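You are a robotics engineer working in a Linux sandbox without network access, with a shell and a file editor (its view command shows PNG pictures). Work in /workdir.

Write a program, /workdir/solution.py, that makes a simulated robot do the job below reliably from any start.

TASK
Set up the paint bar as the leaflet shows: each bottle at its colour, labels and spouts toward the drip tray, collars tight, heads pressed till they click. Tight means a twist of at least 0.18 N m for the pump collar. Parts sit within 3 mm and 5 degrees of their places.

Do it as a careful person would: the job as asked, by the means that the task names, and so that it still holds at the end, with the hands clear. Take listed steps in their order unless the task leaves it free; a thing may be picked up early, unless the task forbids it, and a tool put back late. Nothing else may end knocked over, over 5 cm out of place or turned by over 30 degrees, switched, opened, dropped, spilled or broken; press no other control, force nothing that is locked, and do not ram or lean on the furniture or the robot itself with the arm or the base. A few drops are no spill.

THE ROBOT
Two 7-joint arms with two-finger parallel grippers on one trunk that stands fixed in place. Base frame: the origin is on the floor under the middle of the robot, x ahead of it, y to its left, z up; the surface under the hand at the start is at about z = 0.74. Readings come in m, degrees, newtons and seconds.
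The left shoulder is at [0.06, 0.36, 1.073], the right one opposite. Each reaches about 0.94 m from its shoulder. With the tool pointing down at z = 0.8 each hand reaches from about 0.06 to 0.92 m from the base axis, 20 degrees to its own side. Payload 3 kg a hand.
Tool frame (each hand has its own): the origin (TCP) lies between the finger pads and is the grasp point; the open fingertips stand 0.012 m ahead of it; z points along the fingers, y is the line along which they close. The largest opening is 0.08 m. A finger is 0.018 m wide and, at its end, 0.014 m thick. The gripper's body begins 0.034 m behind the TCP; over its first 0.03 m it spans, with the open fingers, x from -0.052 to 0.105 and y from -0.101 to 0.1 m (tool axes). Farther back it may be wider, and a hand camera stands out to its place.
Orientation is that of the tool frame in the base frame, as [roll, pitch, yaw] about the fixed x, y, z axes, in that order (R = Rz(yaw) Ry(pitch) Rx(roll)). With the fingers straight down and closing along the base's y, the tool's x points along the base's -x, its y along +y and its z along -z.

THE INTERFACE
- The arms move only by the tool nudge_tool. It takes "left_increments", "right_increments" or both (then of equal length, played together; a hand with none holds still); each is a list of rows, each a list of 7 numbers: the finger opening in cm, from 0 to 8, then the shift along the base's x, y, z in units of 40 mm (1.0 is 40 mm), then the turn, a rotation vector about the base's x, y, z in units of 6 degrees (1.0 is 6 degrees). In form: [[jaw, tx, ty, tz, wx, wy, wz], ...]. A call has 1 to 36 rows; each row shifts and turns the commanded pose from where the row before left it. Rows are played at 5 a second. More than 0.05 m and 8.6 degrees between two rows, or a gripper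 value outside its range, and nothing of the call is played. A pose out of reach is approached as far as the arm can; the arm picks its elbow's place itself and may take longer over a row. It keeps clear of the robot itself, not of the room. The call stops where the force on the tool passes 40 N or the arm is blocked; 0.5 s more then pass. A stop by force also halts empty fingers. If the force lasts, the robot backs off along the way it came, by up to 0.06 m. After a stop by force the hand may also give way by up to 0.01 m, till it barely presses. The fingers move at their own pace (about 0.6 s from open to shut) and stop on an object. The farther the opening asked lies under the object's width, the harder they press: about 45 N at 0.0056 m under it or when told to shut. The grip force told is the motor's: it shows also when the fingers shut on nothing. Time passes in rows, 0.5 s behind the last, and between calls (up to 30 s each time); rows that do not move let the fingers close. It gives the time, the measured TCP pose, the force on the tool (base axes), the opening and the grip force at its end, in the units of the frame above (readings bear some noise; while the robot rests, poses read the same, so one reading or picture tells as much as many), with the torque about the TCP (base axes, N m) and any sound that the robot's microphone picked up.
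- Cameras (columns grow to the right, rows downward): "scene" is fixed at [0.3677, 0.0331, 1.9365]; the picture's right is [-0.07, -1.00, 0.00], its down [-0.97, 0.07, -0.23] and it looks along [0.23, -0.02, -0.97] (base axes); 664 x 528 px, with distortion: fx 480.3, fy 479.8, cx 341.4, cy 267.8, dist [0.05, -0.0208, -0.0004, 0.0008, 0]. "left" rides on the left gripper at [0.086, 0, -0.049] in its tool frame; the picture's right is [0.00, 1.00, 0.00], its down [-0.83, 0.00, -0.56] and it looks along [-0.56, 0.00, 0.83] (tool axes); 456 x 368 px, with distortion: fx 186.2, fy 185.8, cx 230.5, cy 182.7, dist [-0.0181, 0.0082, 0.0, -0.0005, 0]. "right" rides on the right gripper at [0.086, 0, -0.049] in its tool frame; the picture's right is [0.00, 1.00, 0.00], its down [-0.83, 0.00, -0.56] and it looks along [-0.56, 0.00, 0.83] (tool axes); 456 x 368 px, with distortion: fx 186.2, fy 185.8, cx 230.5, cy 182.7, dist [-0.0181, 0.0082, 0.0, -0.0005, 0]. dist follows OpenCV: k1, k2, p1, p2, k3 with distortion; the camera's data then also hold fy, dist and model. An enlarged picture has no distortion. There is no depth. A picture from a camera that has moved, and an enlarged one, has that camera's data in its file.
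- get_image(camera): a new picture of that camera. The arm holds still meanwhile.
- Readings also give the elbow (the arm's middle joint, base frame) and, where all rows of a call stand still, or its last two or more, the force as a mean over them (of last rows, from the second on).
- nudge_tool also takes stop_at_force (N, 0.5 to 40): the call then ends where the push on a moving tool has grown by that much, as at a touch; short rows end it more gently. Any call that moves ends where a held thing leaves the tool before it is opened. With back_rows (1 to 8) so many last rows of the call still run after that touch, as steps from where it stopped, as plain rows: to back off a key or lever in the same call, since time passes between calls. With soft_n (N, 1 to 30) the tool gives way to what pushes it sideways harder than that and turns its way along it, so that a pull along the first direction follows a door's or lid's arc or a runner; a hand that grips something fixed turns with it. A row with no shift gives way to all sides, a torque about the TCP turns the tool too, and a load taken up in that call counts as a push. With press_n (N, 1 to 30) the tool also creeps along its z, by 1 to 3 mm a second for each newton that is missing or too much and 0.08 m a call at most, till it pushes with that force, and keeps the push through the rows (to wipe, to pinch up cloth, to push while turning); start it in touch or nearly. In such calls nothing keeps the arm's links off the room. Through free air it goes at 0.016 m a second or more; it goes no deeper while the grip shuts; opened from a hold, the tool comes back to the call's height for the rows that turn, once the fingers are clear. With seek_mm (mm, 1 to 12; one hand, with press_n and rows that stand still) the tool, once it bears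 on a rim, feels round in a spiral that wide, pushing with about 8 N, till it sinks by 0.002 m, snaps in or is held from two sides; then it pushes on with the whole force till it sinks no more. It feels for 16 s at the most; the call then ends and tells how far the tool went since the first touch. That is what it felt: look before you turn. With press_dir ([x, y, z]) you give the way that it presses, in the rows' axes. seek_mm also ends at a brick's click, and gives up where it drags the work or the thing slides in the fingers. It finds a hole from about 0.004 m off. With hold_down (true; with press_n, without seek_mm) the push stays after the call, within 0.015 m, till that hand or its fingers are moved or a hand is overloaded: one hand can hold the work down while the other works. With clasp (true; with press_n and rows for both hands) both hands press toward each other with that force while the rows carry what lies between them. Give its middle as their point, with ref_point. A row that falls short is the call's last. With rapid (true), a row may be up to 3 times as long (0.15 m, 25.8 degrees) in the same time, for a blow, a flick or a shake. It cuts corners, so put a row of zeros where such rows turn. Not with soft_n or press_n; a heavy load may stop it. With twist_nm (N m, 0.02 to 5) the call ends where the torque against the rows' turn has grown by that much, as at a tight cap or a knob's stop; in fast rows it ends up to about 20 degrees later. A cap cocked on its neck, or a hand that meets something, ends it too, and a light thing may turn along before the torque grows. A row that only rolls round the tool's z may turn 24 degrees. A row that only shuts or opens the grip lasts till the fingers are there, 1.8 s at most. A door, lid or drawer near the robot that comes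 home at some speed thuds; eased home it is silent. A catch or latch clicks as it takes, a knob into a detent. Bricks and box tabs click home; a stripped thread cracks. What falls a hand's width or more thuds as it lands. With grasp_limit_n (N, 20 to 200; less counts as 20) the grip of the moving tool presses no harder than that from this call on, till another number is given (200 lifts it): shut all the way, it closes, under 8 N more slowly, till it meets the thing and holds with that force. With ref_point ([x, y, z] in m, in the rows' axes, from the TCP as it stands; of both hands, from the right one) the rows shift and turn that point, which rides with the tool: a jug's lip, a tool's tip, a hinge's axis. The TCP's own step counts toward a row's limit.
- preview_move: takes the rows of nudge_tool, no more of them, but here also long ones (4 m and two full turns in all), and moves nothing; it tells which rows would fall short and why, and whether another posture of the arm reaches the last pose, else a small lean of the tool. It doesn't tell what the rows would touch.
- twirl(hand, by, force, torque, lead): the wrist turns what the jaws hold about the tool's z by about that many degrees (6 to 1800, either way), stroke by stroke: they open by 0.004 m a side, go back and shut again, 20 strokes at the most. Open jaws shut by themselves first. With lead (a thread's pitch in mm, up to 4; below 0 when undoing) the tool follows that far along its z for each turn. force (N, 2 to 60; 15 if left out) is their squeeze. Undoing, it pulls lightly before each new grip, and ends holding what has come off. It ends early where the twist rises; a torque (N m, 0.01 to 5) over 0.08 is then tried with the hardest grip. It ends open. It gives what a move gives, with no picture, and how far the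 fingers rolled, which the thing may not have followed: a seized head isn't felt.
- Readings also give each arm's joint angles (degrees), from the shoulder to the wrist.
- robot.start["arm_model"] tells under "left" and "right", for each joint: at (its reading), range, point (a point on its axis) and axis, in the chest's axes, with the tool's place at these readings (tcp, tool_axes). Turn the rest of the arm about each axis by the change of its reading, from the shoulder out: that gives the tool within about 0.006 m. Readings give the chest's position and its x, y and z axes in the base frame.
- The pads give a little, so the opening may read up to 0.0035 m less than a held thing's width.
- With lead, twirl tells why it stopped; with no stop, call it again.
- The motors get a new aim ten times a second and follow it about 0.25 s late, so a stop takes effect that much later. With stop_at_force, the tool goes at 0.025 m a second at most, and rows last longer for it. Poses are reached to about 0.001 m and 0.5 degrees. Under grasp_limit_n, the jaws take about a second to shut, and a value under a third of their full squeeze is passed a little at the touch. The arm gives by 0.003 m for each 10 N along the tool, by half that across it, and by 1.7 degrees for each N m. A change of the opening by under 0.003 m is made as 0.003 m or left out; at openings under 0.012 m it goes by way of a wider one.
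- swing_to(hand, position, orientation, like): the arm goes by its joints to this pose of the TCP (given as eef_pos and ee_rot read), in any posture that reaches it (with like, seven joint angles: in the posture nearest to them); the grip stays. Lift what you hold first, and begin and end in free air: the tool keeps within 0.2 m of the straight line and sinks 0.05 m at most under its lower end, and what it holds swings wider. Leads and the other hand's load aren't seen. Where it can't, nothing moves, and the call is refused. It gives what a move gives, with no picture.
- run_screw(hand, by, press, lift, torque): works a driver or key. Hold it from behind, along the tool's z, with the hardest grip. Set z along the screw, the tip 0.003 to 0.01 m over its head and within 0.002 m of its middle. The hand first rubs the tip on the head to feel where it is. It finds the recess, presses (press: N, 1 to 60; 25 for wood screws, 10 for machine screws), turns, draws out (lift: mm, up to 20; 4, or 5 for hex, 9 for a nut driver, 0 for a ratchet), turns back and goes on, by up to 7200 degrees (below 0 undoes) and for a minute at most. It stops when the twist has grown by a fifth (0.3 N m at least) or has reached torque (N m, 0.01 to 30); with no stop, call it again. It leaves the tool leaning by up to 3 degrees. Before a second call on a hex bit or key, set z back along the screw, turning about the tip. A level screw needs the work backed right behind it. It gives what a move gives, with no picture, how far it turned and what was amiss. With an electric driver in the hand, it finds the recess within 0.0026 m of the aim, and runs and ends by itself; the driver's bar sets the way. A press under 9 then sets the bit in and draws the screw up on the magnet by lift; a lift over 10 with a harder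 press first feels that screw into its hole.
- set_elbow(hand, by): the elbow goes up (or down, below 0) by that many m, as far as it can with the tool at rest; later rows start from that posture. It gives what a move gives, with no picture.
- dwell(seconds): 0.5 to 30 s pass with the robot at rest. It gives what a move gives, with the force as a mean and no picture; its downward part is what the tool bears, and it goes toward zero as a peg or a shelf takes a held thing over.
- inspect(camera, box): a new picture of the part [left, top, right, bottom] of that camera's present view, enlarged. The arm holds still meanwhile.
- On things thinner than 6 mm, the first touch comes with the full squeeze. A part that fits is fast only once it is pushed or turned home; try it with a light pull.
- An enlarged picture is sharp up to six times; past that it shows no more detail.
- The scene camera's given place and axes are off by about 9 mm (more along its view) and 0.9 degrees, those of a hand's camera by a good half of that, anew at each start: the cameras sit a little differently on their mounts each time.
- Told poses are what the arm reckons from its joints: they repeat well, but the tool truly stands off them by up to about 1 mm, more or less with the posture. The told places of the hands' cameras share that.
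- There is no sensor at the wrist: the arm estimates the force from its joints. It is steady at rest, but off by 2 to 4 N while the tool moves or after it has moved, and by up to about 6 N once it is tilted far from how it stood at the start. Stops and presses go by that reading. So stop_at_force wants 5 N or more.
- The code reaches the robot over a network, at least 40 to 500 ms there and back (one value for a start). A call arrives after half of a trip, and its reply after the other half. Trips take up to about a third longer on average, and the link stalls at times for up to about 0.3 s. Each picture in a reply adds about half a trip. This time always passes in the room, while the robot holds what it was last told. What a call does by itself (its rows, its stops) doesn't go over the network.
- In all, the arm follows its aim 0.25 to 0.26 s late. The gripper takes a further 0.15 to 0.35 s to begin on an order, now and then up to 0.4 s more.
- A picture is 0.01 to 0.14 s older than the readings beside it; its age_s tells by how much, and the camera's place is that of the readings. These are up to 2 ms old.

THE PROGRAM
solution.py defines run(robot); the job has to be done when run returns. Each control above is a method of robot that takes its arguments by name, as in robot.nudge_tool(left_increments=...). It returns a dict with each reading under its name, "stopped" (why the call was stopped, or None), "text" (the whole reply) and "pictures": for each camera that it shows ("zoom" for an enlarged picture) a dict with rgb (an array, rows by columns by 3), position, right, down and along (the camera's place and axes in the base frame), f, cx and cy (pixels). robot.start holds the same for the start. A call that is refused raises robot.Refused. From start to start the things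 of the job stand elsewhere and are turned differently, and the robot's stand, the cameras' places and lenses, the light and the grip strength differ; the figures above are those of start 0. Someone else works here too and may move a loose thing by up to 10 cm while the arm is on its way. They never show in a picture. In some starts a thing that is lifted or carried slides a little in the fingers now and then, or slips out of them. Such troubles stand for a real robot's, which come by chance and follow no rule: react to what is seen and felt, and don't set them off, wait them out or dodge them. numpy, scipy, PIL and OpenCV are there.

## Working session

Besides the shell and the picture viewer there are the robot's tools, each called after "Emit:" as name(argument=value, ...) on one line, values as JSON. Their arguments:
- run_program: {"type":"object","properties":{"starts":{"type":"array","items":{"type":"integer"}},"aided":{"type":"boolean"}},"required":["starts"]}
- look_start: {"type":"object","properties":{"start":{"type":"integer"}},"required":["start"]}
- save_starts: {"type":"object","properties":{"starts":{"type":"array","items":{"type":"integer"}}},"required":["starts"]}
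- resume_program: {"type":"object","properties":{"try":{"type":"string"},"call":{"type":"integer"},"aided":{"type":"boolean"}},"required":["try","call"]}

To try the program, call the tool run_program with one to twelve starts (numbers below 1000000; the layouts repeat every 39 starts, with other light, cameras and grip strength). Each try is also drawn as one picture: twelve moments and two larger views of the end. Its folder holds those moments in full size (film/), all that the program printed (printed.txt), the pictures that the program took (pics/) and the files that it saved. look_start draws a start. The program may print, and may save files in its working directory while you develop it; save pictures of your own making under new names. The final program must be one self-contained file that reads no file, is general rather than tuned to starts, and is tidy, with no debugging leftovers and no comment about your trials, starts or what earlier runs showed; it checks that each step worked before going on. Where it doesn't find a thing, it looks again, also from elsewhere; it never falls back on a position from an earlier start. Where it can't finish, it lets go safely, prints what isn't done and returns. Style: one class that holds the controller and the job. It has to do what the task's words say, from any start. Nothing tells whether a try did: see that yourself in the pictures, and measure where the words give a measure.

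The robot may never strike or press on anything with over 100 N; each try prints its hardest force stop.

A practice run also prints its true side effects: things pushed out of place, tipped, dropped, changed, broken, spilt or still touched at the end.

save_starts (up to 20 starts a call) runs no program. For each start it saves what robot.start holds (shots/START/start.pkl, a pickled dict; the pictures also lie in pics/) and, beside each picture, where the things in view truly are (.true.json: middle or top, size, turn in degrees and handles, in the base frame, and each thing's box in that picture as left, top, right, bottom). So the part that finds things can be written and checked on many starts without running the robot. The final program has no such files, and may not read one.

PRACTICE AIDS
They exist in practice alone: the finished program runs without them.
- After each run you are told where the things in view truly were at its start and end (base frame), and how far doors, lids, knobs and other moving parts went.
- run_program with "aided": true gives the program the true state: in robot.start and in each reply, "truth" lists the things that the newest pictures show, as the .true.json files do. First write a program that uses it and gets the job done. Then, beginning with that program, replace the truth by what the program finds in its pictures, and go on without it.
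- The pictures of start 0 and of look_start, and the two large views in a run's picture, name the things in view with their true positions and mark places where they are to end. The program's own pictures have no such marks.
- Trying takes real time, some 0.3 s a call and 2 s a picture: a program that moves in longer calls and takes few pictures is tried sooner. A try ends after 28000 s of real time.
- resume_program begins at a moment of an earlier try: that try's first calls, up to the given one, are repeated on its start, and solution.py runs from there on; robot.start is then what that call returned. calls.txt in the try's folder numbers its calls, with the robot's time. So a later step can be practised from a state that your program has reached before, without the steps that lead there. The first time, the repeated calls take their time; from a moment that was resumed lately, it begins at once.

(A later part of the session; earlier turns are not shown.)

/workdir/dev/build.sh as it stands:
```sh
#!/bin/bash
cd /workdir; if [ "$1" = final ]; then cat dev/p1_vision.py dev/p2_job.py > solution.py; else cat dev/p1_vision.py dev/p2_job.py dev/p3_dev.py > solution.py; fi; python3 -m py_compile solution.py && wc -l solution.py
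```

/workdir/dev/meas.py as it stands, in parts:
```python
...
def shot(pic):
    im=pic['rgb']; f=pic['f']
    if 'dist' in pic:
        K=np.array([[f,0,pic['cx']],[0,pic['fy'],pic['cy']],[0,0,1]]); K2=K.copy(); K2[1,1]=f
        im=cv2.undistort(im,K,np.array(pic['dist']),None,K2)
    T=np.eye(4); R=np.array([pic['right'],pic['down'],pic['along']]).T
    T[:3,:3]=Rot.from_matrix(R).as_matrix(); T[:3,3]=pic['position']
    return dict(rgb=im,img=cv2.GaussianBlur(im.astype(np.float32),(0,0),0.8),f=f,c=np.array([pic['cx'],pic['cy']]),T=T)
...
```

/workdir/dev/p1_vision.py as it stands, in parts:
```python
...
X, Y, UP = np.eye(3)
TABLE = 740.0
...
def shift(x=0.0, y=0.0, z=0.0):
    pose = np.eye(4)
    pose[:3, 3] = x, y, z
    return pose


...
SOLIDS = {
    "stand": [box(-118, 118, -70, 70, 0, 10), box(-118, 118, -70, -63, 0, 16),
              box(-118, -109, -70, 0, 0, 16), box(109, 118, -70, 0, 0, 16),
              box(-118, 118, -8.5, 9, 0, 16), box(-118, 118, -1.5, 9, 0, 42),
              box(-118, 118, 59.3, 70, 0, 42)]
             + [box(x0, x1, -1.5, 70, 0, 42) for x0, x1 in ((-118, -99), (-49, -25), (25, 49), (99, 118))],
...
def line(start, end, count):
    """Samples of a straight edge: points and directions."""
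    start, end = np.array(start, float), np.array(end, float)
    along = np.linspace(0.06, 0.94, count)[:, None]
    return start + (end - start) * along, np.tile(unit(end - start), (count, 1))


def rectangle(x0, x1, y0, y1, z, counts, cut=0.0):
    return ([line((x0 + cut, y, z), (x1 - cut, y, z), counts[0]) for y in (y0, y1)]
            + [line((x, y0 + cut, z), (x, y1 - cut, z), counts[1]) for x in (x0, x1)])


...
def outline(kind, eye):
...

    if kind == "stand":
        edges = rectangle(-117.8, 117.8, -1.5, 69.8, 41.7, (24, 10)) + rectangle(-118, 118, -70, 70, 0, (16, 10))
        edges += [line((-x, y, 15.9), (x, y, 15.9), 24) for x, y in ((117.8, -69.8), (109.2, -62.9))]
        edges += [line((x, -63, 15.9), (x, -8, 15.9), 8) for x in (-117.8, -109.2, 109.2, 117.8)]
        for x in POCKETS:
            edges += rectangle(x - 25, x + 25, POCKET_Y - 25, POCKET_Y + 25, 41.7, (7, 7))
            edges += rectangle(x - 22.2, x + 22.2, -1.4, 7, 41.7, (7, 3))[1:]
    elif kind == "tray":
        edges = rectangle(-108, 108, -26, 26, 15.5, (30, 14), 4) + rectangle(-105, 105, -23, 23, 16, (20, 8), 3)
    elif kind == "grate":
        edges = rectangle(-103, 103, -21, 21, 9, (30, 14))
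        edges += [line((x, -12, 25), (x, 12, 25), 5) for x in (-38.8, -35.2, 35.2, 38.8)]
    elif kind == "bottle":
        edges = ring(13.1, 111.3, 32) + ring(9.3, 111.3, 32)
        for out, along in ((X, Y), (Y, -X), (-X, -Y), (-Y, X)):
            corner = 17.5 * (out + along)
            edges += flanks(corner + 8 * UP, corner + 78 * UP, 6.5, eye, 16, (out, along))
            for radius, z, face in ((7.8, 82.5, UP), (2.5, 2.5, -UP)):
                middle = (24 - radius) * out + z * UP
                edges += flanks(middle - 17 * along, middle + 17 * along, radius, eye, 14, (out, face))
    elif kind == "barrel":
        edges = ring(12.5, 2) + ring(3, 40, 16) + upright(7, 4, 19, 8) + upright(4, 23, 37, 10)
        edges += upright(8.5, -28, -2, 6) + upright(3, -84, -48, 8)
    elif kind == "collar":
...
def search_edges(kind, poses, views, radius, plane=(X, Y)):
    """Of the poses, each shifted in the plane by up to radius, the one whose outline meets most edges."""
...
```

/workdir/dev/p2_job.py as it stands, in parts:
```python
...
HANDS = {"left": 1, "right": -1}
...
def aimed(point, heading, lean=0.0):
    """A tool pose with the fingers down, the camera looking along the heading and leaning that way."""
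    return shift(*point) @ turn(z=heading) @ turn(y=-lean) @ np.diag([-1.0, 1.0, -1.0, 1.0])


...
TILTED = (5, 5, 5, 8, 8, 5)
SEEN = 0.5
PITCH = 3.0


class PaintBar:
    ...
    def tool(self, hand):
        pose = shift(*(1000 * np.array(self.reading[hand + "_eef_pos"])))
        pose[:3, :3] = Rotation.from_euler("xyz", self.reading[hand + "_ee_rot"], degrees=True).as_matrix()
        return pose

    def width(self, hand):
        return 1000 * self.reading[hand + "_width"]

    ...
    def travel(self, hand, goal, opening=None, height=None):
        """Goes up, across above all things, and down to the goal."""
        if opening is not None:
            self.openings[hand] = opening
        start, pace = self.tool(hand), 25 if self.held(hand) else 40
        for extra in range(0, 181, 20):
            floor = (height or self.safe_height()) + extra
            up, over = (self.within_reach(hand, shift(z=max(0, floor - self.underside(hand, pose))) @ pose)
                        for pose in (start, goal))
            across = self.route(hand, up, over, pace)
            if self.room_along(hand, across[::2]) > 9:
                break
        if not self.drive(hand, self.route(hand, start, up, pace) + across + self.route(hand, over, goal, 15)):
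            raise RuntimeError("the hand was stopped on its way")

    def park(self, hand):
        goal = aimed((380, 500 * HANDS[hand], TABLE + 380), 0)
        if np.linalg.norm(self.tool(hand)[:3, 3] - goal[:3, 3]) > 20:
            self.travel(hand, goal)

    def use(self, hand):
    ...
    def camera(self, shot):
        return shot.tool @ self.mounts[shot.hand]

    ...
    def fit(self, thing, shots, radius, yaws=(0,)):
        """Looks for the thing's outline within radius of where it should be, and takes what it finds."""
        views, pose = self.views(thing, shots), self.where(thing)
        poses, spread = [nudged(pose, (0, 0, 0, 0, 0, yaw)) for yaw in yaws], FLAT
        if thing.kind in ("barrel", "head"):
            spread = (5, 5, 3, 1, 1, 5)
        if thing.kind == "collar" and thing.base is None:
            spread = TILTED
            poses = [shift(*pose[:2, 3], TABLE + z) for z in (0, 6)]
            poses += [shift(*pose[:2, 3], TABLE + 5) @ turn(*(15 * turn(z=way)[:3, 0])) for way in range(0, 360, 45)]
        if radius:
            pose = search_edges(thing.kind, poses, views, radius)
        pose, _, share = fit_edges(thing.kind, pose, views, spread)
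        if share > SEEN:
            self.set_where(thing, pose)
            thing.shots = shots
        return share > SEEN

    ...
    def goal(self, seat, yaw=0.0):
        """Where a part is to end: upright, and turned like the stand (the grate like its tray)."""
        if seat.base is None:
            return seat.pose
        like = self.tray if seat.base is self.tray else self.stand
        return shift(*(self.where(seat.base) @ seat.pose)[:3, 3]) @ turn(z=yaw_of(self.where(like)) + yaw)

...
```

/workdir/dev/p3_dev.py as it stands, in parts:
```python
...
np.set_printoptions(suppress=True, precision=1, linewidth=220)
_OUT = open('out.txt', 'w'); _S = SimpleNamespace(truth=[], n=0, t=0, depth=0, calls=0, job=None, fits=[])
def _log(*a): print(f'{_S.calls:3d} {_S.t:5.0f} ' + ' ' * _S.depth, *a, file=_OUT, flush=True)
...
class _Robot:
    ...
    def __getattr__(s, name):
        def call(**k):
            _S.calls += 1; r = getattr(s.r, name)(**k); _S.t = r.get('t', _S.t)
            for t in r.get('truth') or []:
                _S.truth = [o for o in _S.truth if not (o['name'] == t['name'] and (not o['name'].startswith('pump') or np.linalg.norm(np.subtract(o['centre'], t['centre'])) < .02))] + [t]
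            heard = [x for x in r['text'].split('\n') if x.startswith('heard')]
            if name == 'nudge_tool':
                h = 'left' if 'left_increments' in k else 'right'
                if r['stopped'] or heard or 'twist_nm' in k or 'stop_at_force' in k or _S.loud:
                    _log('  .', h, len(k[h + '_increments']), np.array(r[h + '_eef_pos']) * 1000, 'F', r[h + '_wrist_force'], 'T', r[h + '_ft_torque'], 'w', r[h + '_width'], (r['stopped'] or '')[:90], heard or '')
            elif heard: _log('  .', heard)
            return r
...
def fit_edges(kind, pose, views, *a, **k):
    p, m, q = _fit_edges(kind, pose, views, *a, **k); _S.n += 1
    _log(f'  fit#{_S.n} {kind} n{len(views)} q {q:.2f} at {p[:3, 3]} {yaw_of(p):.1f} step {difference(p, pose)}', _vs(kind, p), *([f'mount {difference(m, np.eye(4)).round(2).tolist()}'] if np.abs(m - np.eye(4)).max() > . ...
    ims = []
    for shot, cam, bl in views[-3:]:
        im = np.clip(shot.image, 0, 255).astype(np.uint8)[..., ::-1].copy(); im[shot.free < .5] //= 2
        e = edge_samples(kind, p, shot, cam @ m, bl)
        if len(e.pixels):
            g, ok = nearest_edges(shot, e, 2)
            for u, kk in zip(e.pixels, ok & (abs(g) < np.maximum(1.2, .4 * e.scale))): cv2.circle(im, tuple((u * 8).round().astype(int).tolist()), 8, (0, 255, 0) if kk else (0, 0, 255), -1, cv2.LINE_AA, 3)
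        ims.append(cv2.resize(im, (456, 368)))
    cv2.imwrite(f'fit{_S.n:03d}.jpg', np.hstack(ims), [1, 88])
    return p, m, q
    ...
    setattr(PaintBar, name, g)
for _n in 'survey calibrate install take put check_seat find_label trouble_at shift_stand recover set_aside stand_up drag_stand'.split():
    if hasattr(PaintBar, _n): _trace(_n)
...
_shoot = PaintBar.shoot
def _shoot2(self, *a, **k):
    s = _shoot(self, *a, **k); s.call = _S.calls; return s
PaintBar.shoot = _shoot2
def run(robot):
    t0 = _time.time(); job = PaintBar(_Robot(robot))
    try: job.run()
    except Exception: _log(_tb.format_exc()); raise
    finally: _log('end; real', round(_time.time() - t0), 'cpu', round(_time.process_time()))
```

View /tmp/m.png

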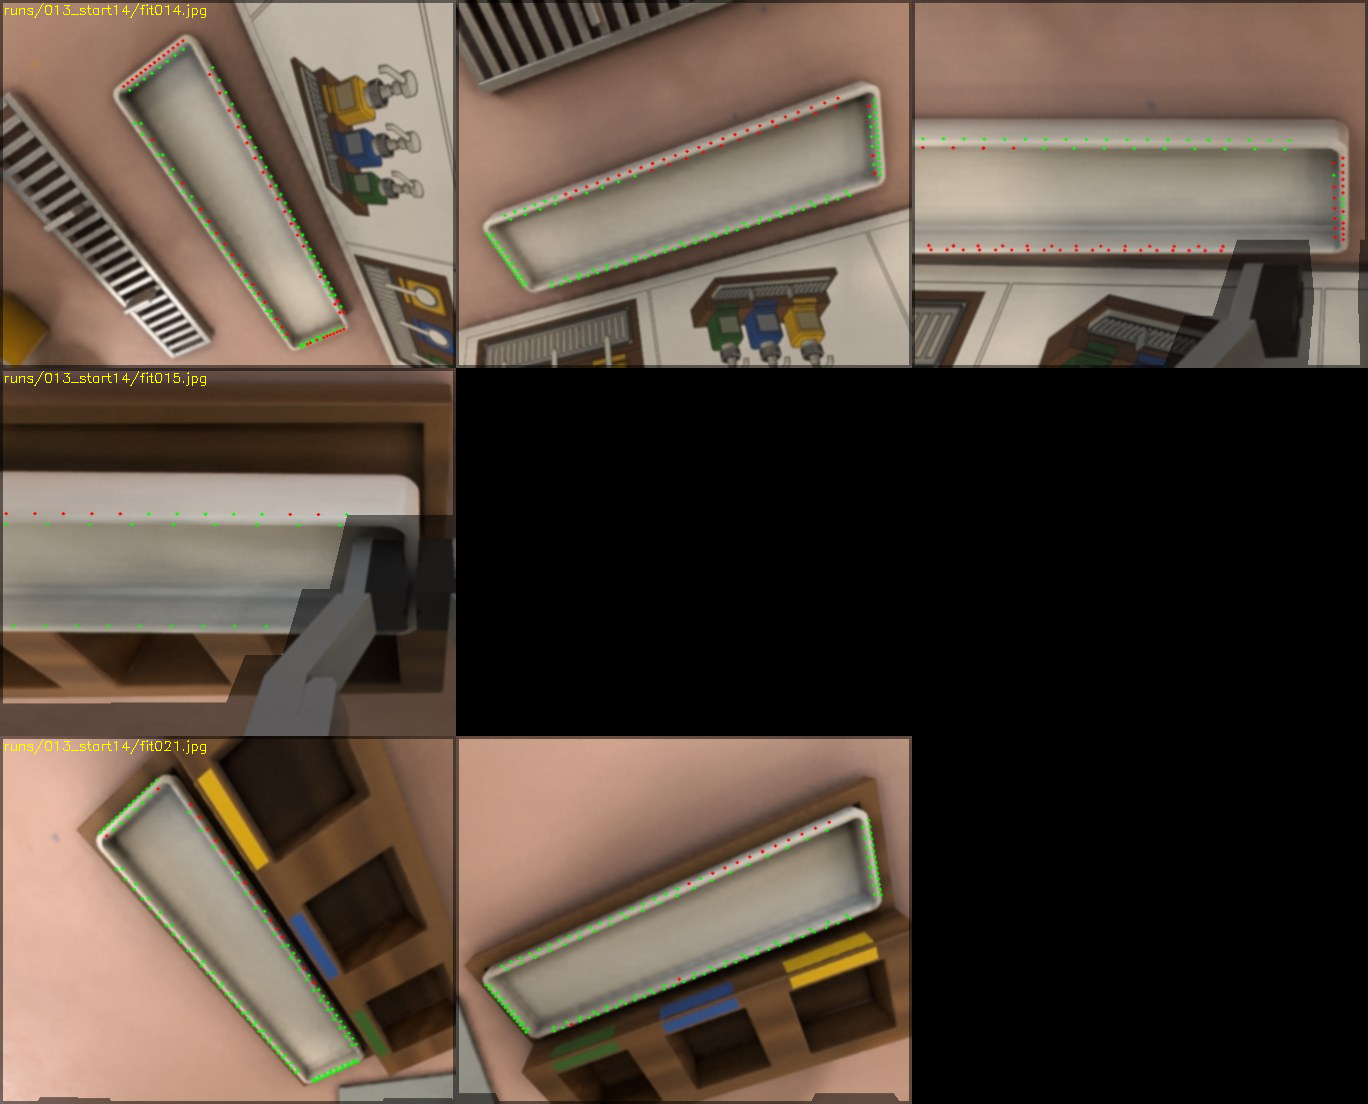

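```bash
cd /workdir; df -h . | tail -1; python3 - <<'E'
import re
p='dev/p1_vision.py'; s=open(p).read()
old=s[s.index('    elif kind == "tray":\n        edges = rectangle(-108'):s.index('    elif kind == "grate":\n        edges')]
new='''    elif kind == "tray":
        edges = []
        for out, along, reach, half, count in ((X, Y, 108, 20, 14), (Y, X, 26, 102, 30)):
            for side in (out, -out):
                facing = (eye - 16 * UP) @ side > reach
                for inset, z in ((3, 16), (0.3, 0.5)) if facing else ((0.2, 15.8),):
                    middle = (reach - inset) * side + z * UP
                    edges.append(line(middle - half * along, middle + half * along, count))
'''
s=s.replace(old,new); open(p,'w').write(s)
p='dev/p2_job.py'; s=open(p).read()
s=s.replace('''            raise RuntimeError("the hand was stopped on its way")

''','''            raise RuntimeError("the hand was stopped on its way")
        if abs(self.reading[hand + "_joint angles"][2]) > 25:
            self.reading = self.robot.set_elbow(hand=hand, by=0.3)

''')
s=s.replace('''        goal = aimed((380, 500 * HANDS[hand], TABLE + 380), 0)
        if np.linalg.norm(self.tool(hand)[:3, 3] - goal[:3, 3]) > 20:
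            self.travel(hand, goal)
''','''        goal = aimed((470, 530 * HANDS[hand], TABLE + 380), 0)
        if np.linalg.norm(self.tool(hand)[:3, 3] - goal[:3, 3]) > 20:
            self.travel(hand, goal)
        if abs(self.reading[hand + "_joint angles"][2]) > 25:
            self.reading = self.robot.swing_to(hand=hand, position=self.reading[hand + "_eef_pos"],
                                               orientation=self.reading[hand + "_ee_rot"], like=NATURAL_JOINTS)
''')
s=s.replace('PITCH = 3.0\n','PITCH = 3.0\nNATURAL_JOINTS = [-22, -20, 0, 135, 0, 65, -22]\n')
s=s.replace('''        if thing.kind == "collar" and thing.base is None:
            spread = TILTED''','''        if thing.base is None:
            spread, poses = (5, 5, 0.3, 0.05, 0.05, 5), [shift(z=TABLE - pose[2, 3]) @ other for other in poses]
        if thing.kind == "collar" and thing.base is None:
            spread = TILTED''')
s=s.replace('''        if radius:
            pose = search_edges(thing.kind, poses, views, radius)
''','''        if radius:
            pose = search_edges(thing.kind, poses, views, radius)
''')
open(p,'w').write(s)
p='dev/p3_dev.py'; s=open(p).read()
s=s.replace('''    ims = []
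''','''    ims = []
    _S.fits.append(dict(n=_S.n, kind=kind, prior=pose, result=p, q=q, args=(a, k), truth=[t for t in _S.truth if kind in t['name']], views=[(shot.call, cam, [(pp, next(n for n in SOLIDS if SOLIDS[n] is ss)) for pp, ss in bl]) for shot, cam, bl in views]))
''')
s=s.replace('''    s = _shoot(self, *a, **k); s.call = _S.calls; return s''','''    s = _shoot(self, *a, **k); s.call = _S.calls
    _S.shots[s.call] = dict(hand=s.hand, tool=s.tool, f=s.f, centre=s.centre, camera=self.camera(s), width=self.width(s.hand), truth=list(_S.truth), jpg=cv2.imencode('.jpg', np.clip(s.image + .5, 0, 255).astype(np.uint8), [1, 97, cv2.IMWRITE_JPEG_SAMPLING_FACTOR, cv2.IMWRITE_JPEG_SAMPLING_FACTOR_444])[1], free=cv2.imencode('.png', (s.free * 255).astype(np.uint8))[1])
    return s''')
s=s.replace("fits=[])","fits=[], shots={})")
s=s.replace("    finally: _log('end; real'","    finally: _pickle.dump((_S.fits, _S.shots), open('fits.pkl', 'wb')); _log('end; real'")
s=s.replace("            elif heard: _log('  .', heard)","            elif name in ('swing_to',) or heard: _log('  .', name, heard)\n            if name in ('set_elbow', 'swing_to') and abs(r[k['hand'] + '_joint angles'][2]) > 45: _log('  . joints', r[k['hand'] + '_joint angles'])\n            if 'out of reach' in r['text'] and name == 'nudge_tool': _log('  . SHORT', [x for x in r['text'].split('\\n') if 'out of reach' in x][0][:200])")
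s=s.replace("'survey calibrate install take put check_seat find_label trouble_at shift_stand","'survey calibrate install take put check_seat find_label shift_stand")
open(p,'w').write(s)
E
dev/build.sh
```

```text
/dev/vda        252G  1.8G   80G   3% /
1290 solution.py
```

Emit:
run_program(starts=[14,0,1,2], aided=true)

```text
start 14: the program ran to its end; ended at 168 s after 74 calls; force stops 0; side effects: pb tray is still touched; picture: runs/016_start14/film.png
truly, at the start (base frame, m): paint bar stand middle [0.559, 0.03, 0.761], turned -66.0 degrees; square yellow paint bottle middle [0.579, 0.36, 0.796], turned 86.0 degrees; pump barrel middle [0.785, -0.17, 0.813], turned -90.0 degrees; square blue paint bottle middle [0.608, 0.455, 0.796], turned 29.0 degrees; pump barrel middle [0.785, -0.24, 0.813], turned -90.0 degrees; square green paint bottle middle [0.55, 0.277, 0.796], turned -176.0 degrees; pump barrel middle [0.785, -0.31, 0.813], turned -90.0 degrees; drip tray middle [0.8, 0.33, 0.748], turned -90.0 degrees; steel grate middle [0.7, 0.364, 0.752], turned -92.0 degrees; pump collar middle [0.489, -0.198, 0.748], turned 130.0 degrees; pump head middle [0.68, -0.17, 0.774], turned -90.0 degrees; pump collar middle [0.594, -0.279, 0.754], turned -37.0 degrees; pump head middle [0.68, -0.24, 0.774], turned -90.0 degrees; pump collar middle [0.537, -0.379, 0.748], turned -42.0 degrees; pump head middle [0.68, -0.31, 0.774], turned -90.0 degrees; drying board middle [0.693, -0.24, 0.788], turned -90.0 degrees
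truly, at the end (base frame, m): paint bar stand middle [0.559, 0.03, 0.761], turned -66.0 degrees; square yellow paint bottle middle [0.579, 0.36, 0.796], turned 86.0 degrees; pump barrel middle [0.785, -0.17, 0.813], turned -90.0 degrees; square blue paint bottle middle [0.608, 0.455, 0.796], turned 29.0 degrees; pump barrel middle [0.785, -0.24, 0.813], turned -90.0 degrees; square green paint bottle middle [0.55, 0.277, 0.796], turned -176.0 degrees; pump barrel middle [0.785, -0.31, 0.813], turned -90.0 degrees; drip tray middle [0.526, 0.015, 0.782], turned -66.0 degrees; steel grate middle [0.7, 0.364, 0.752], turned -92.0 degrees; pump collar middle [0.489, -0.198, 0.748], turned 130.0 degrees; pump head middle [0.68, -0.17, 0.774], turned -90.0 degrees; pump collar middle [0.594, -0.279, 0.754], turned -37.0 degrees; pump head middle [0.68, -0.24, 0.774], turned -90.0 degrees; pump collar middle [0.537, -0.379, 0.748], turned -42.0 degrees; pump head middle [0.68, -0.31, 0.774], turned -90.0 degrees; drying board middle [0.693, -0.24, 0.788], turned -90.0 degrees
Stopped: the tray has shifted in the fingers

start 0: the program ran to its end; ended at 226 s after 127 calls; force stops 0; side effects: pb tray is still touched; picture: runs/016_start0/film.png
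truly, at the start (base frame, m): paint bar stand middle [0.725, -0.07, 0.761], turned 74.0 degrees; square yellow paint bottle middle [0.535, 0.211, 0.796], turned 75.0 degrees; pump barrel middle [0.83, -0.291, 0.813], turned -81.0 degrees; square blue paint bottle middle [0.622, 0.402, 0.796], turned -117.0 degrees; pump barrel middle [0.84, -0.361, 0.813], turned -81.0 degrees; square green paint bottle middle [0.559, 0.039, 0.796], turned 166.0 degrees; pump barrel middle [0.85, -0.43, 0.813], turned -81.0 degrees; drip tray middle [0.774, 0.284, 0.748], turned 82.0 degrees; steel grate middle [0.643, 0.182, 0.752], turned -88.0 degrees; pump collar middle [0.44, -0.121, 0.748], turned -161.0 degrees; pump head middle [0.725, -0.307, 0.774], turned -81.0 degrees; pump collar middle [0.432, -0.33, 0.748], turned 13.0 degrees; pump head middle [0.736, -0.376, 0.774], turned -81.0 degrees; pump collar middle [0.67, -0.508, 0.753], turned -158.0 degrees; pump head middle [0.746, -0.446, 0.774], turned -81.0 degrees; drying board middle [0.749, -0.374, 0.788], turned -81.0 degrees
truly, at the end (base frame, m): paint bar stand middle [0.66, -0.079, 0.761], turned 74.0 degrees; square yellow paint bottle middle [0.535, 0.211, 0.796], turned 75.0 degrees; pump barrel middle [0.83, -0.291, 0.813], turned -81.0 degrees; square blue paint bottle middle [0.622, 0.402, 0.796], turned -117.0 degrees; pump barrel middle [0.84, -0.361, 0.813], turned -81.0 degrees; square green paint bottle middle [0.559, 0.039, 0.796], turned 166.0 degrees; pump barrel middle [0.85, -0.43, 0.813], turned -81.0 degrees; drip tray middle [0.694, -0.09, 0.782], turned 74.0 degrees; steel grate middle [0.643, 0.182, 0.752], turned -88.0 degrees; pump collar middle [0.44, -0.121, 0.748], turned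 -161.0 degrees; pump head middle [0.725, -0.307, 0.774], turned -81.0 degrees; pump collar middle [0.432, -0.33, 0.748], turned 13.0 degrees; pump head middle [0.736, -0.376, 0.774], turned -81.0 degrees; pump collar middle [0.67, -0.508, 0.753], turned -158.0 degrees; pump head middle [0.746, -0.446, 0.774], turned -81.0 degrees; paint bar leaflet middle [0.954, 0.274, 0.873], turned -89.0 degrees
Stopped: the tray has shifted in the fingers

start 1: the program ran to its end; ended at 737 s after 392 calls; force stops 0; side effects: pb pump1 is still touched; picture: runs/016_start1/film.png
truly, at the start (base frame, m): paint bar stand middle [0.523, 0.002, 0.761], turned -178.0 degrees; square yellow paint bottle middle [0.443, 0.186, 0.796], turned 75.0 degrees; pump barrel middle [0.87, -0.153, 0.813], turned -64.0 degrees; square blue paint bottle middle [0.703, 0.192, 0.796], turned -26.0 degrees; pump barrel middle [0.901, -0.216, 0.813], turned -64.0 degrees; square green paint bottle middle [0.58, 0.237, 0.796], turned -68.0 degrees; pump barrel middle [0.931, -0.279, 0.813], turned -64.0 degrees; drip tray middle [0.799, 0.243, 0.748], turned -89.0 degrees; steel grate middle [0.586, 0.362, 0.752], turned -176.0 degrees; pump collar middle [0.56, -0.18, 0.748], turned -35.0 degrees; pump head middle [0.776, -0.199, 0.774], turned -64.0 degrees; pump collar middle [0.533, -0.272, 0.748], turned -135.0 degrees; pump head middle [0.806, -0.262, 0.774], turned -64.0 degrees; pump collar middle [0.639, -0.476, 0.748], turned 87.0 degrees; pump head middle [0.837, -0.325, 0.774], turned -64.0 degrees; paint bar leaflet middle [0.951, 0.283, 0.873], turned -87.0 degrees
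truly, at the end (base frame, m): paint bar stand middle [0.518, 0.0, 0.761], turned -147.0 degrees; square yellow paint bottle middle [0.599, 0.012, 0.808], turned -148.0 degrees; pump barrel middle [0.598, 0.012, 0.841], turned -58.0 degrees; square blue paint bottle middle [0.537, -0.029, 0.808], turned -147.0 degrees; pump barrel middle [0.536, -0.029, 0.939], turned -59.0 degrees; square green paint bottle middle [0.475, -0.069, 0.808], turned -148.0 degrees; pump barrel middle [0.931, -0.278, 0.813], turned -64.0 degrees; drip tray middle [0.498, 0.03, 0.758], turned -147.0 degrees; steel grate middle [0.498, 0.03, 0.766], turned -147.0 degrees; pump collar middle [0.56, -0.18, 0.748], turned -35.0 degrees; pump head middle [0.776, -0.198, 0.774], turned -64.0 degrees; pump collar middle [0.533, -0.272, 0.748], turned -135.0 degrees; pump head middle [0.806, -0.261, 0.774], turned -64.0 degrees; pump collar middle [0.639, -0.476, 0.748], turned 87.0 degrees; pump head middle [0.837, -0.324, 0.774], turned -64.0 degrees; drying board middle [0.818, -0.256, 0.788], turned -64.0 degrees
Stopped: the barrel doesn't go into its place

start 2: the program ran to its end; ended at 1335 s after 825 calls; force stops 0; side effects: pb collar0 is still touched; picture: runs/016_start2/film.png
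truly, at the start (base frame, m): paint bar stand middle [0.696, 0.085, 0.761], turned 100.0 degrees; square yellow paint bottle middle [0.597, 0.335, 0.796], turned 11.0 degrees; pump barrel middle [0.853, -0.114, 0.813], turned -65.0 degrees; square blue paint bottle middle [0.553, 0.432, 0.796], turned -168.0 degrees; pump barrel middle [0.883, -0.177, 0.813], turned -65.0 degrees; square green paint bottle middle [0.468, 0.329, 0.796], turned 4.0 degrees; pump barrel middle [0.913, -0.24, 0.813], turned -65.0 degrees; drip tray middle [0.792, 0.422, 0.748], turned -92.0 degrees; steel grate middle [0.695, 0.424, 0.752], turned -79.0 degrees; pump collar middle [0.504, 0.081, 0.748], turned -31.0 degrees; pump head middle [0.758, -0.159, 0.774], turned -65.0 degrees; pump collar middle [0.585, -0.147, 0.748], turned -76.0 degrees; pump head middle [0.788, -0.222, 0.774], turned -65.0 degrees; pump collar middle [0.718, -0.355, 0.752], turned -32.0 degrees; pump head middle [0.818, -0.285, 0.774], turned -65.0 degrees; drying board middle [0.799, -0.217, 0.788], turned -65.0 degrees
truly, at the end (base frame, m): paint bar stand middle [0.66, 0.06, 0.761], turned 100.0 degrees; square yellow paint bottle middle [0.639, -0.019, 0.808], turned 100.0 degrees; pump barrel middle [0.639, -0.019, 0.841], turned -50.0 degrees; square blue paint bottle middle [0.626, 0.054, 0.808], turned 100.0 degrees; pump barrel middle [0.626, 0.055, 0.841], turned -81.0 degrees; square green paint bottle middle [0.614, 0.127, 0.808], turned 100.0 degrees; pump barrel middle [0.614, 0.128, 0.841], turned -80.0 degrees; drip tray middle [0.695, 0.065, 0.758], turned 100.0 degrees; steel grate middle [0.696, 0.066, 0.766], turned -80.0 degrees; pump collar middle [0.626, 0.054, 0.86],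 turned 115.0 degrees; pump head middle [0.758, -0.159, 0.774], turned -65.0 degrees; pump collar middle [0.639, -0.019, 0.86], turned 108.0 degrees; pump head middle [0.788, -0.222, 0.774], turned -65.0 degrees; pump collar middle [0.719, -0.355, 0.752], turned -32.0 degrees; pump head middle [0.818, -0.285, 0.774], turned -65.0 degrees; drying board middle [0.799, -0.217, 0.788], turned -65.0 degrees
Stopped: the collar doesn't get tight
```

```bash
cd /workdir; tail -12 runs/016_start14/out.txt | cut -c1-200; echo; tail -32 runs/016_start0/out.txt | cut -c1-200; echo;  tail -32 runs/016_start1/out.txt | cut -c1-200
```

```text
 51   108    fit#10 bottle n8 q 0.83 at [549.6 277.6 740.1] 6.1 step [ 1.6  0.8  0.1  0.   0.  -5.9] err [-0.4  0.6  0.1] dyaw 2.1 tilt 0.0/0
 51   108  install tray3 
 56   132     fit#11 stand n2 q 0.92 at [558.4  29.6 740.3] -65.6 step [ 0.3  0.1  0.3  0.  -0.   0.1] err [-0.6 -0.4  0.3] dyaw 0.4 tilt 0.0/0
 61   141     fit#12 tray n2 q 0.78 at [799.5 330.3 740.3] 90.0 step [-0.  -0.7  0.3  0.  -0.   0.2] err [-0.5  0.3  0.3] dyaw 0.0 tilt 0.0/0
 61   141   take tray3 plan(left cost 2.8 at [106.4   0.   20. ] head -90 lean 0 yaw 180)
 63   145      fit#13 tray n1 q 1.00 at [799.1 330.5 740.4] 90.0 step [-0.4  0.1  0.1  0.1 -0.3 -0. ] err [-0.9  0.4  0.4] dyaw -0.0 tilt 0.3/0
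 63   145      fit#14 tray n3 q 0.83 at [799.3 330.4 740.4] 90.0 step [-0.3  0.1  0.1 -0.  -0.  -0. ] err [-0.7  0.4  0.4] dyaw 0.0 tilt 0.0/0
 67   152      . left 4 [799.4 437.2 760.4] F [-1.6, -0.4, 1.9] T [0.2, -0.21, 0.11] w 0.0184  
 72   160   put tray3  plan(left cost 2.8 at [106.4   0.   20. ] head -90 lean 0 yaw 180)
 74   167      fit#15 tray n1 q 0.43 at [525.2  14.5 776.2] 113.9 step [-0.2 -0.1 -0.2 -0.1  0.5 -0.4] err [-0.7 -0.5  2.2] dyaw -0.1 tilt 0.7/1
 74   167    !! the tray has shifted in the fingers
 74   167  end; real 120 cpu 21

 53    91     fit#2 stand n6 q 0.94 at [726.3 -70.5 740. ] 74.0 step [-0.1  0.3  0.   0.  -0.  -0.3] err [ 1.3 -0.5  0. ] dyaw -0.0 tilt 0.0/0 mount [0.34, -0.52, -3.06, 0.03, -0.3, 0.26]
 53    91    fit#3 stand n8 q 0.86 at [726.8 -70.2 739.6] 74.0 step [ 0.5  0.2 -0.4 -0.  -0.   0.1] err [ 1.8 -0.2 -0.4] dyaw 0.0 tilt 0.0/0
 53    91    fit#4 board n8 q 0.81 at [ 749.9 -374.7  739.8] -81.4 step [ 0.3 -1.1 -0.2  0.   0.   1.1] err [ 0.9 -0.7 -0.2] dyaw -0.4 tilt 0.0/0
 53    91    fit#5 leaflet n8 q 0.95 at [958.1 274.3 740. ] -88.7 step [-1.9 -2.7  0.   0.   0.  -0.2] err [4.1 0.3 0. ] dyaw 0.3 tilt 0.0/0
 53    91    fit#6 tray n8 q 0.62 at [774.5 280.7 739.9] 82.2 step [ 1.7 -3.3 -0.1  0.   0.  -0.3] err [ 0.5 -3.3 -0.1] dyaw 0.2 tilt 0.0/0
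 53    91    fit#7 grate n8 q 0.75 at [637.5 179.3 739.9] 92.4 step [-4.9 -0.7 -0.1 -0.  -0.   0.4] err [-5.5 -2.7  0.4] dyaw 0.4 tilt 0.0/0
 53    91    fit#8 bottle n8 q 0.74 at [536.  211.1 740.1] 72.0 step [ 0.8 -0.1  0.1  0.   0.  -0. ] err [1.  0.1 0.1] dyaw -3.0 tilt 0.0/0
 53    91    fit#9 bottle n8 q 0.78 at [622.8 401.7 740. ] 62.3 step [-0.4  0.1  0.  -0.  -0.   2.3] err [ 0.8 -0.3  0. ] dyaw -0.7 tilt 0.0/0
 53    91    fit#10 bottle n8 q 0.76 at [559.7  38.2 740.1] 75.5 step [-0.3  0.6  0.1  0.  -0.  -2.5] err [ 0.7 -0.9  0.1] dyaw -0.5 tilt 0.0/0
 53    91  shift_stand [660. -80. 740.]/74
 57   106     fit#11 stand n2 q 0.94 at [726.  -70.3 740.1] 74.0 step [ 0.3 -0.1  0.1  0.   0.  -0.1] err [ 1.  -0.3  0.1] dyaw -0.0 tilt 0.0/0
 57   106   take stand0 plan(right cost 0.0 at [ 0.   3.8 34. ] head -0 lean 0 yaw 0)
 59   111      fit#12 stand n1 q 0.94 at [726.4 -70.3 740.1] 73.9 step [ 0.4  0.1 -0.   0.  -0.1 -0.1] err [ 1.4 -0.3  0.1] dyaw -0.1 tilt 0.1/0
 59   111      fit#13 stand n3 q 0.93 at [726.2 -70.3 740.2] 74.0 step [ 0.1  0.   0.1  0.  -0.  -0. ] err [ 1.2 -0.3  0.2] dyaw -0.0 tilt 0.0/0
 63   117      . right 7 [722.7 -68.7 774.2] F [-0.3, 0.3, 0.4] T [-0.04, -0.12, -0.02] w 0.0304  
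 70   127     . right 8 [656.8 -78.4 774. ] F [-1.6, -0.7, -3.8] T [0.13, -0.24, 0.17] w 0.0112  
 72   130  calibrate left
 87   156     fit#14 stand n6 q 0.88 at [660.3 -80.3 740. ] 74.0 step [-0.1  0.2  0.   0.   0.   0. ] err [ 0.3 -1.2 -0. ] dyaw -0.0 tilt 0.1/0 mount [0.39, -0.51, -0.24, -0.07, -0.21, 0.22]
 87   156  calibrate right
 90   163     . swing_to []
104   181     fit#15 stand n6 q 0.93 at [660.6 -79.3 740. ] 74.1 step [ 0.3 -0.6  0.   0.  -0.   0.2] err [ 0.5 -0.3 -0. ] dyaw 0.1 tilt 0.1/0 mount [-0.08, 0.06, -0.12, 0.0, 0.05, -0.11]
104   181  install tray3 
110   196     fit#16 stand n2 q 0.89 at [660.3 -80.2 740. ] 74.0 step [-0.2  0.2 -0.  -0.  -0.  -0.1] err [ 0.3 -1.1 -0. ] dyaw -0.0 tilt 0.1/0
114   204     fit#17 tray n2 q 0.94 at [774.1 284.4 740.2] 82.3 step [-0.4 -0.3  0.2  0.  -0.   0. ] err [0.1 0.4 0.2] dyaw 0.3 tilt 0.0/0
114   204   take tray3 plan(left cost 2.8 at [106.4   0.   20. ] head -90 lean 0 yaw 0)
116   208      fit#18 tray n1 q 1.00 at [773.4 284.6 740.5] 82.4 step [-0.7  0.2  0.3  0.1 -0.4  0.1] err [-0.7  0.6  0.5] dyaw 0.4 tilt 0.4/0
116   208      fit#19 tray n3 q 0.84 at [774.  284.4 740.2] 82.3 step [-0.1  0.   0.   0.  -0.   0. ] err [0.  0.4 0.2] dyaw 0.3 tilt 0.0/0
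120   213      . left 4 [789.4 390.7 760.3] F [0.0, -1.2, 3.3] T [0.05, 0.04, 0.13] w 0.0186  
125   219   put tray3  plan(left cost 2.8 at [106.4   0.   20. ] head -90 lean 0 yaw 0)
127   226      fit#20 tray n1 q 0.36 at [694.6 -90.  776.2] 73.7 step [-0.2  0.1 -0.   0.1 -0.3 -0.2] err [ 0.6 -0.   2.2] dyaw -0.3 tilt 0.2/1
127   226    !! the tray has shifted in the fingers
127   226  end; real 158 cpu 24

332   618      . right 30 [600.7  12.5 885.6] F [-0.9, 1.3, -0.5] T [-0.12, -0.06, -0.07] w 0.0132  
333   619      . right 4 [600.   12.3 883.9] F [0.0, 1.8, 1.5] T [-0.24, -0.14, -0.1] w 0.0132  
335   623   check_seat right barrel11  90
339   628      fit#63 barrel n2 q 0.90 at [599.4  12.  863.9] -57.5 step [ 0.  -0.1  0.4  0.  -0.2  0. ] err [ 1.4 -0.   0.4] tilt 0.2/0
339   628  install barrel12 
343   636     fit#64 bottle n2 q 0.91 at [537.8 -28.7 751.1] -147.7 step [ 0.3  0.  -0.6  0.  -0.  -0.6] err [ 0.8  0.3 -0.9] dyaw -0.7 tilt 0.0/0
347   645     fit#65 barrel n2 q 0.94 at [ 902.3 -216.1  836. ] -64.3 step [ 0.3 -0.1  0.1  0.2 -0.3 -0. ] err [ 1.4 -0.   0.5] tilt 0.4/0
347   645   take barrel12 plan(right cost 3.4 at [ 0.   0.  20.9] head 60 lean 36 yaw 90)
349   648      fit#66 barrel n1 q 0.92 at [ 902.1 -215.9  836.2] -64.3 step [-0.2  0.2  0.2 -0.   0.1  0. ] err [1.2 0.2 0.7] tilt 0.3/0
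349   648      fit#67 barrel n3 q 0.95 at [ 902.3 -216.   836. ] -64.3 step [ 0.   0.1  0.  -0.  -0.  -0. ] err [1.4 0.  0.5] tilt 0.4/0
353   655      . right 9 [ 903.1 -215.7  856.4] F [-0.7, 1.3, -0.8] T [-0.09, 0.04, -0.14] w 0.0361  
358   664   put barrel12  plan(right cost 3.4 at [ 0.   0.  20.9] head 60 lean 36 yaw 90)
360   670      fit#68 barrel n1 q 0.62 at [537.9 -29.4 968.6] -57.7 step [ 0.   0.1  0.  -0.1  0.   0. ] err [0.8 0.7 2.1] tilt 0.1/1
361   670      fit#69 bottle n1 q 0.93 at [537.8 -28.3 751.1] -149.4 step [-0.1  0.4  0.  -0.  -0.1 -1.7] err [ 0.7  0.8 -0.9] dyaw -2.4 tilt 0.1/0
361   670      fit#70 bottle n3 q 0.81 at [537.9 -28.6 751. ] -147.6 step [ 0.   0.1 -0.1  0.  -0.   0.1] err [ 0.8  0.4 -1. ] dyaw -0.6 tilt 0.0/0
365   681      . right 30 [538.6 -28.5 886.8] F [-1.3, 3.1, 0.9] T [-0.32, -0.07, -0.01] w 0.0129  
366   682      . right 4 [538.1 -28.7 886.6] F [-1.5, 2.5, 0.1] T [-0.22, -0.12, -0.06] w 0.0129 stopped in row 4 (right hand): the force on the tool changed by as much as was asked; the  
370   689      fit#71 barrel n1 q 0.70 at [537.9 -28.8 968.4] -57.5 step [ 0.1  0.1  0.1  0.1  0.  -0. ] err [0.8 0.3 1.9] tilt 0.5/1
371   689      fit#72 bottle n1 q 0.92 at [538.  -28.3 751.1] -149.3 step [ 0.2  0.3  0.1 -0.1 -0.2 -1.7] err [ 0.8  0.7 -0.9] dyaw -2.3 tilt 0.2/0
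371   689      fit#73 bottle n4 q 0.83 at [537.8 -28.4 750.9] -147.5 step [-0.1  0.3 -0.1 -0.   0.   0.1] err [ 0.8  0.6 -1.1] dyaw -0.5 tilt 0.0/0
373   698      . right 30 [538.3 -28.  886.7] F [-0.3, 0.7, 2.4] T [-0.04, 0.01, -0.03] w 0.0129  
374   699      . right 4 [538.1 -27.9 886.6] F [-0.2, 1.3, -0.3] T [-0.07, -0.05, -0.05] w 0.0129 stopped in row 3 (right hand): the force on the tool changed by as much as was asked; the  
378   706      fit#74 barrel n1 q 0.71 at [538.1 -28.5 968.8] -57.4 step [ 0.1  0.1  0.2  0.4  0.1 -0. ] err [1.9 0.7 2.3] tilt 0.5/1
379   706      fit#75 bottle n1 q 0.94 at [539.  -27.6 750.9] -149.1 step [ 1.2  0.7 -0.   0.2 -0.4 -1.6] err [ 1.6  1.2 -1.1] dyaw -2.1 tilt 0.5/0
379   706      fit#76 bottle n5 q 0.80 at [537.8 -28.3 750.9] -147.7 step [-0.   0.  -0.  -0.   0.  -0.2] err [ 0.8  0.7 -1.1] dyaw -0.7 tilt 0.0/0
383   717      . right 30 [537.3 -28.6 888.5] F [-0.8, 2.1, -0.7] T [-0.24, -0.14, -0.26] w 0.0129  
386   723      fit#77 barrel n1 q 0.53 at [538.  -28.4 967.8] -57.7 step [ 0.1 -0.2  0.1 -0.3 -0.1  0. ] err [0.9 0.4 4.3] tilt 0.4/1
387   723      fit#78 bottle n1 q 0.91 at [538.2 -28.2 751. ] -149.5 step [ 0.4  0.2  0.1 -0.  -0.2 -1.9] err [ 1.   0.9 -1. ] dyaw -2.5 tilt 0.2/0
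387   723      fit#79 bottle n6 q 0.77 at [537.8 -28.2 750.9] -147.9 step [ 0.   0.1 -0.  -0.   0.  -0.3] err [ 0.8  0.8 -1.1] dyaw -0.9 tilt 0.1/0
391   734      . right 30 [537.6 -27.9 889.1] F [-0.1, 1.6, 4.8] T [-0.18, 0.07, -0.14] w 0.0129  
392   737    !! the barrel doesn't go into its place
392   737  end; real 506 cpu 32
```

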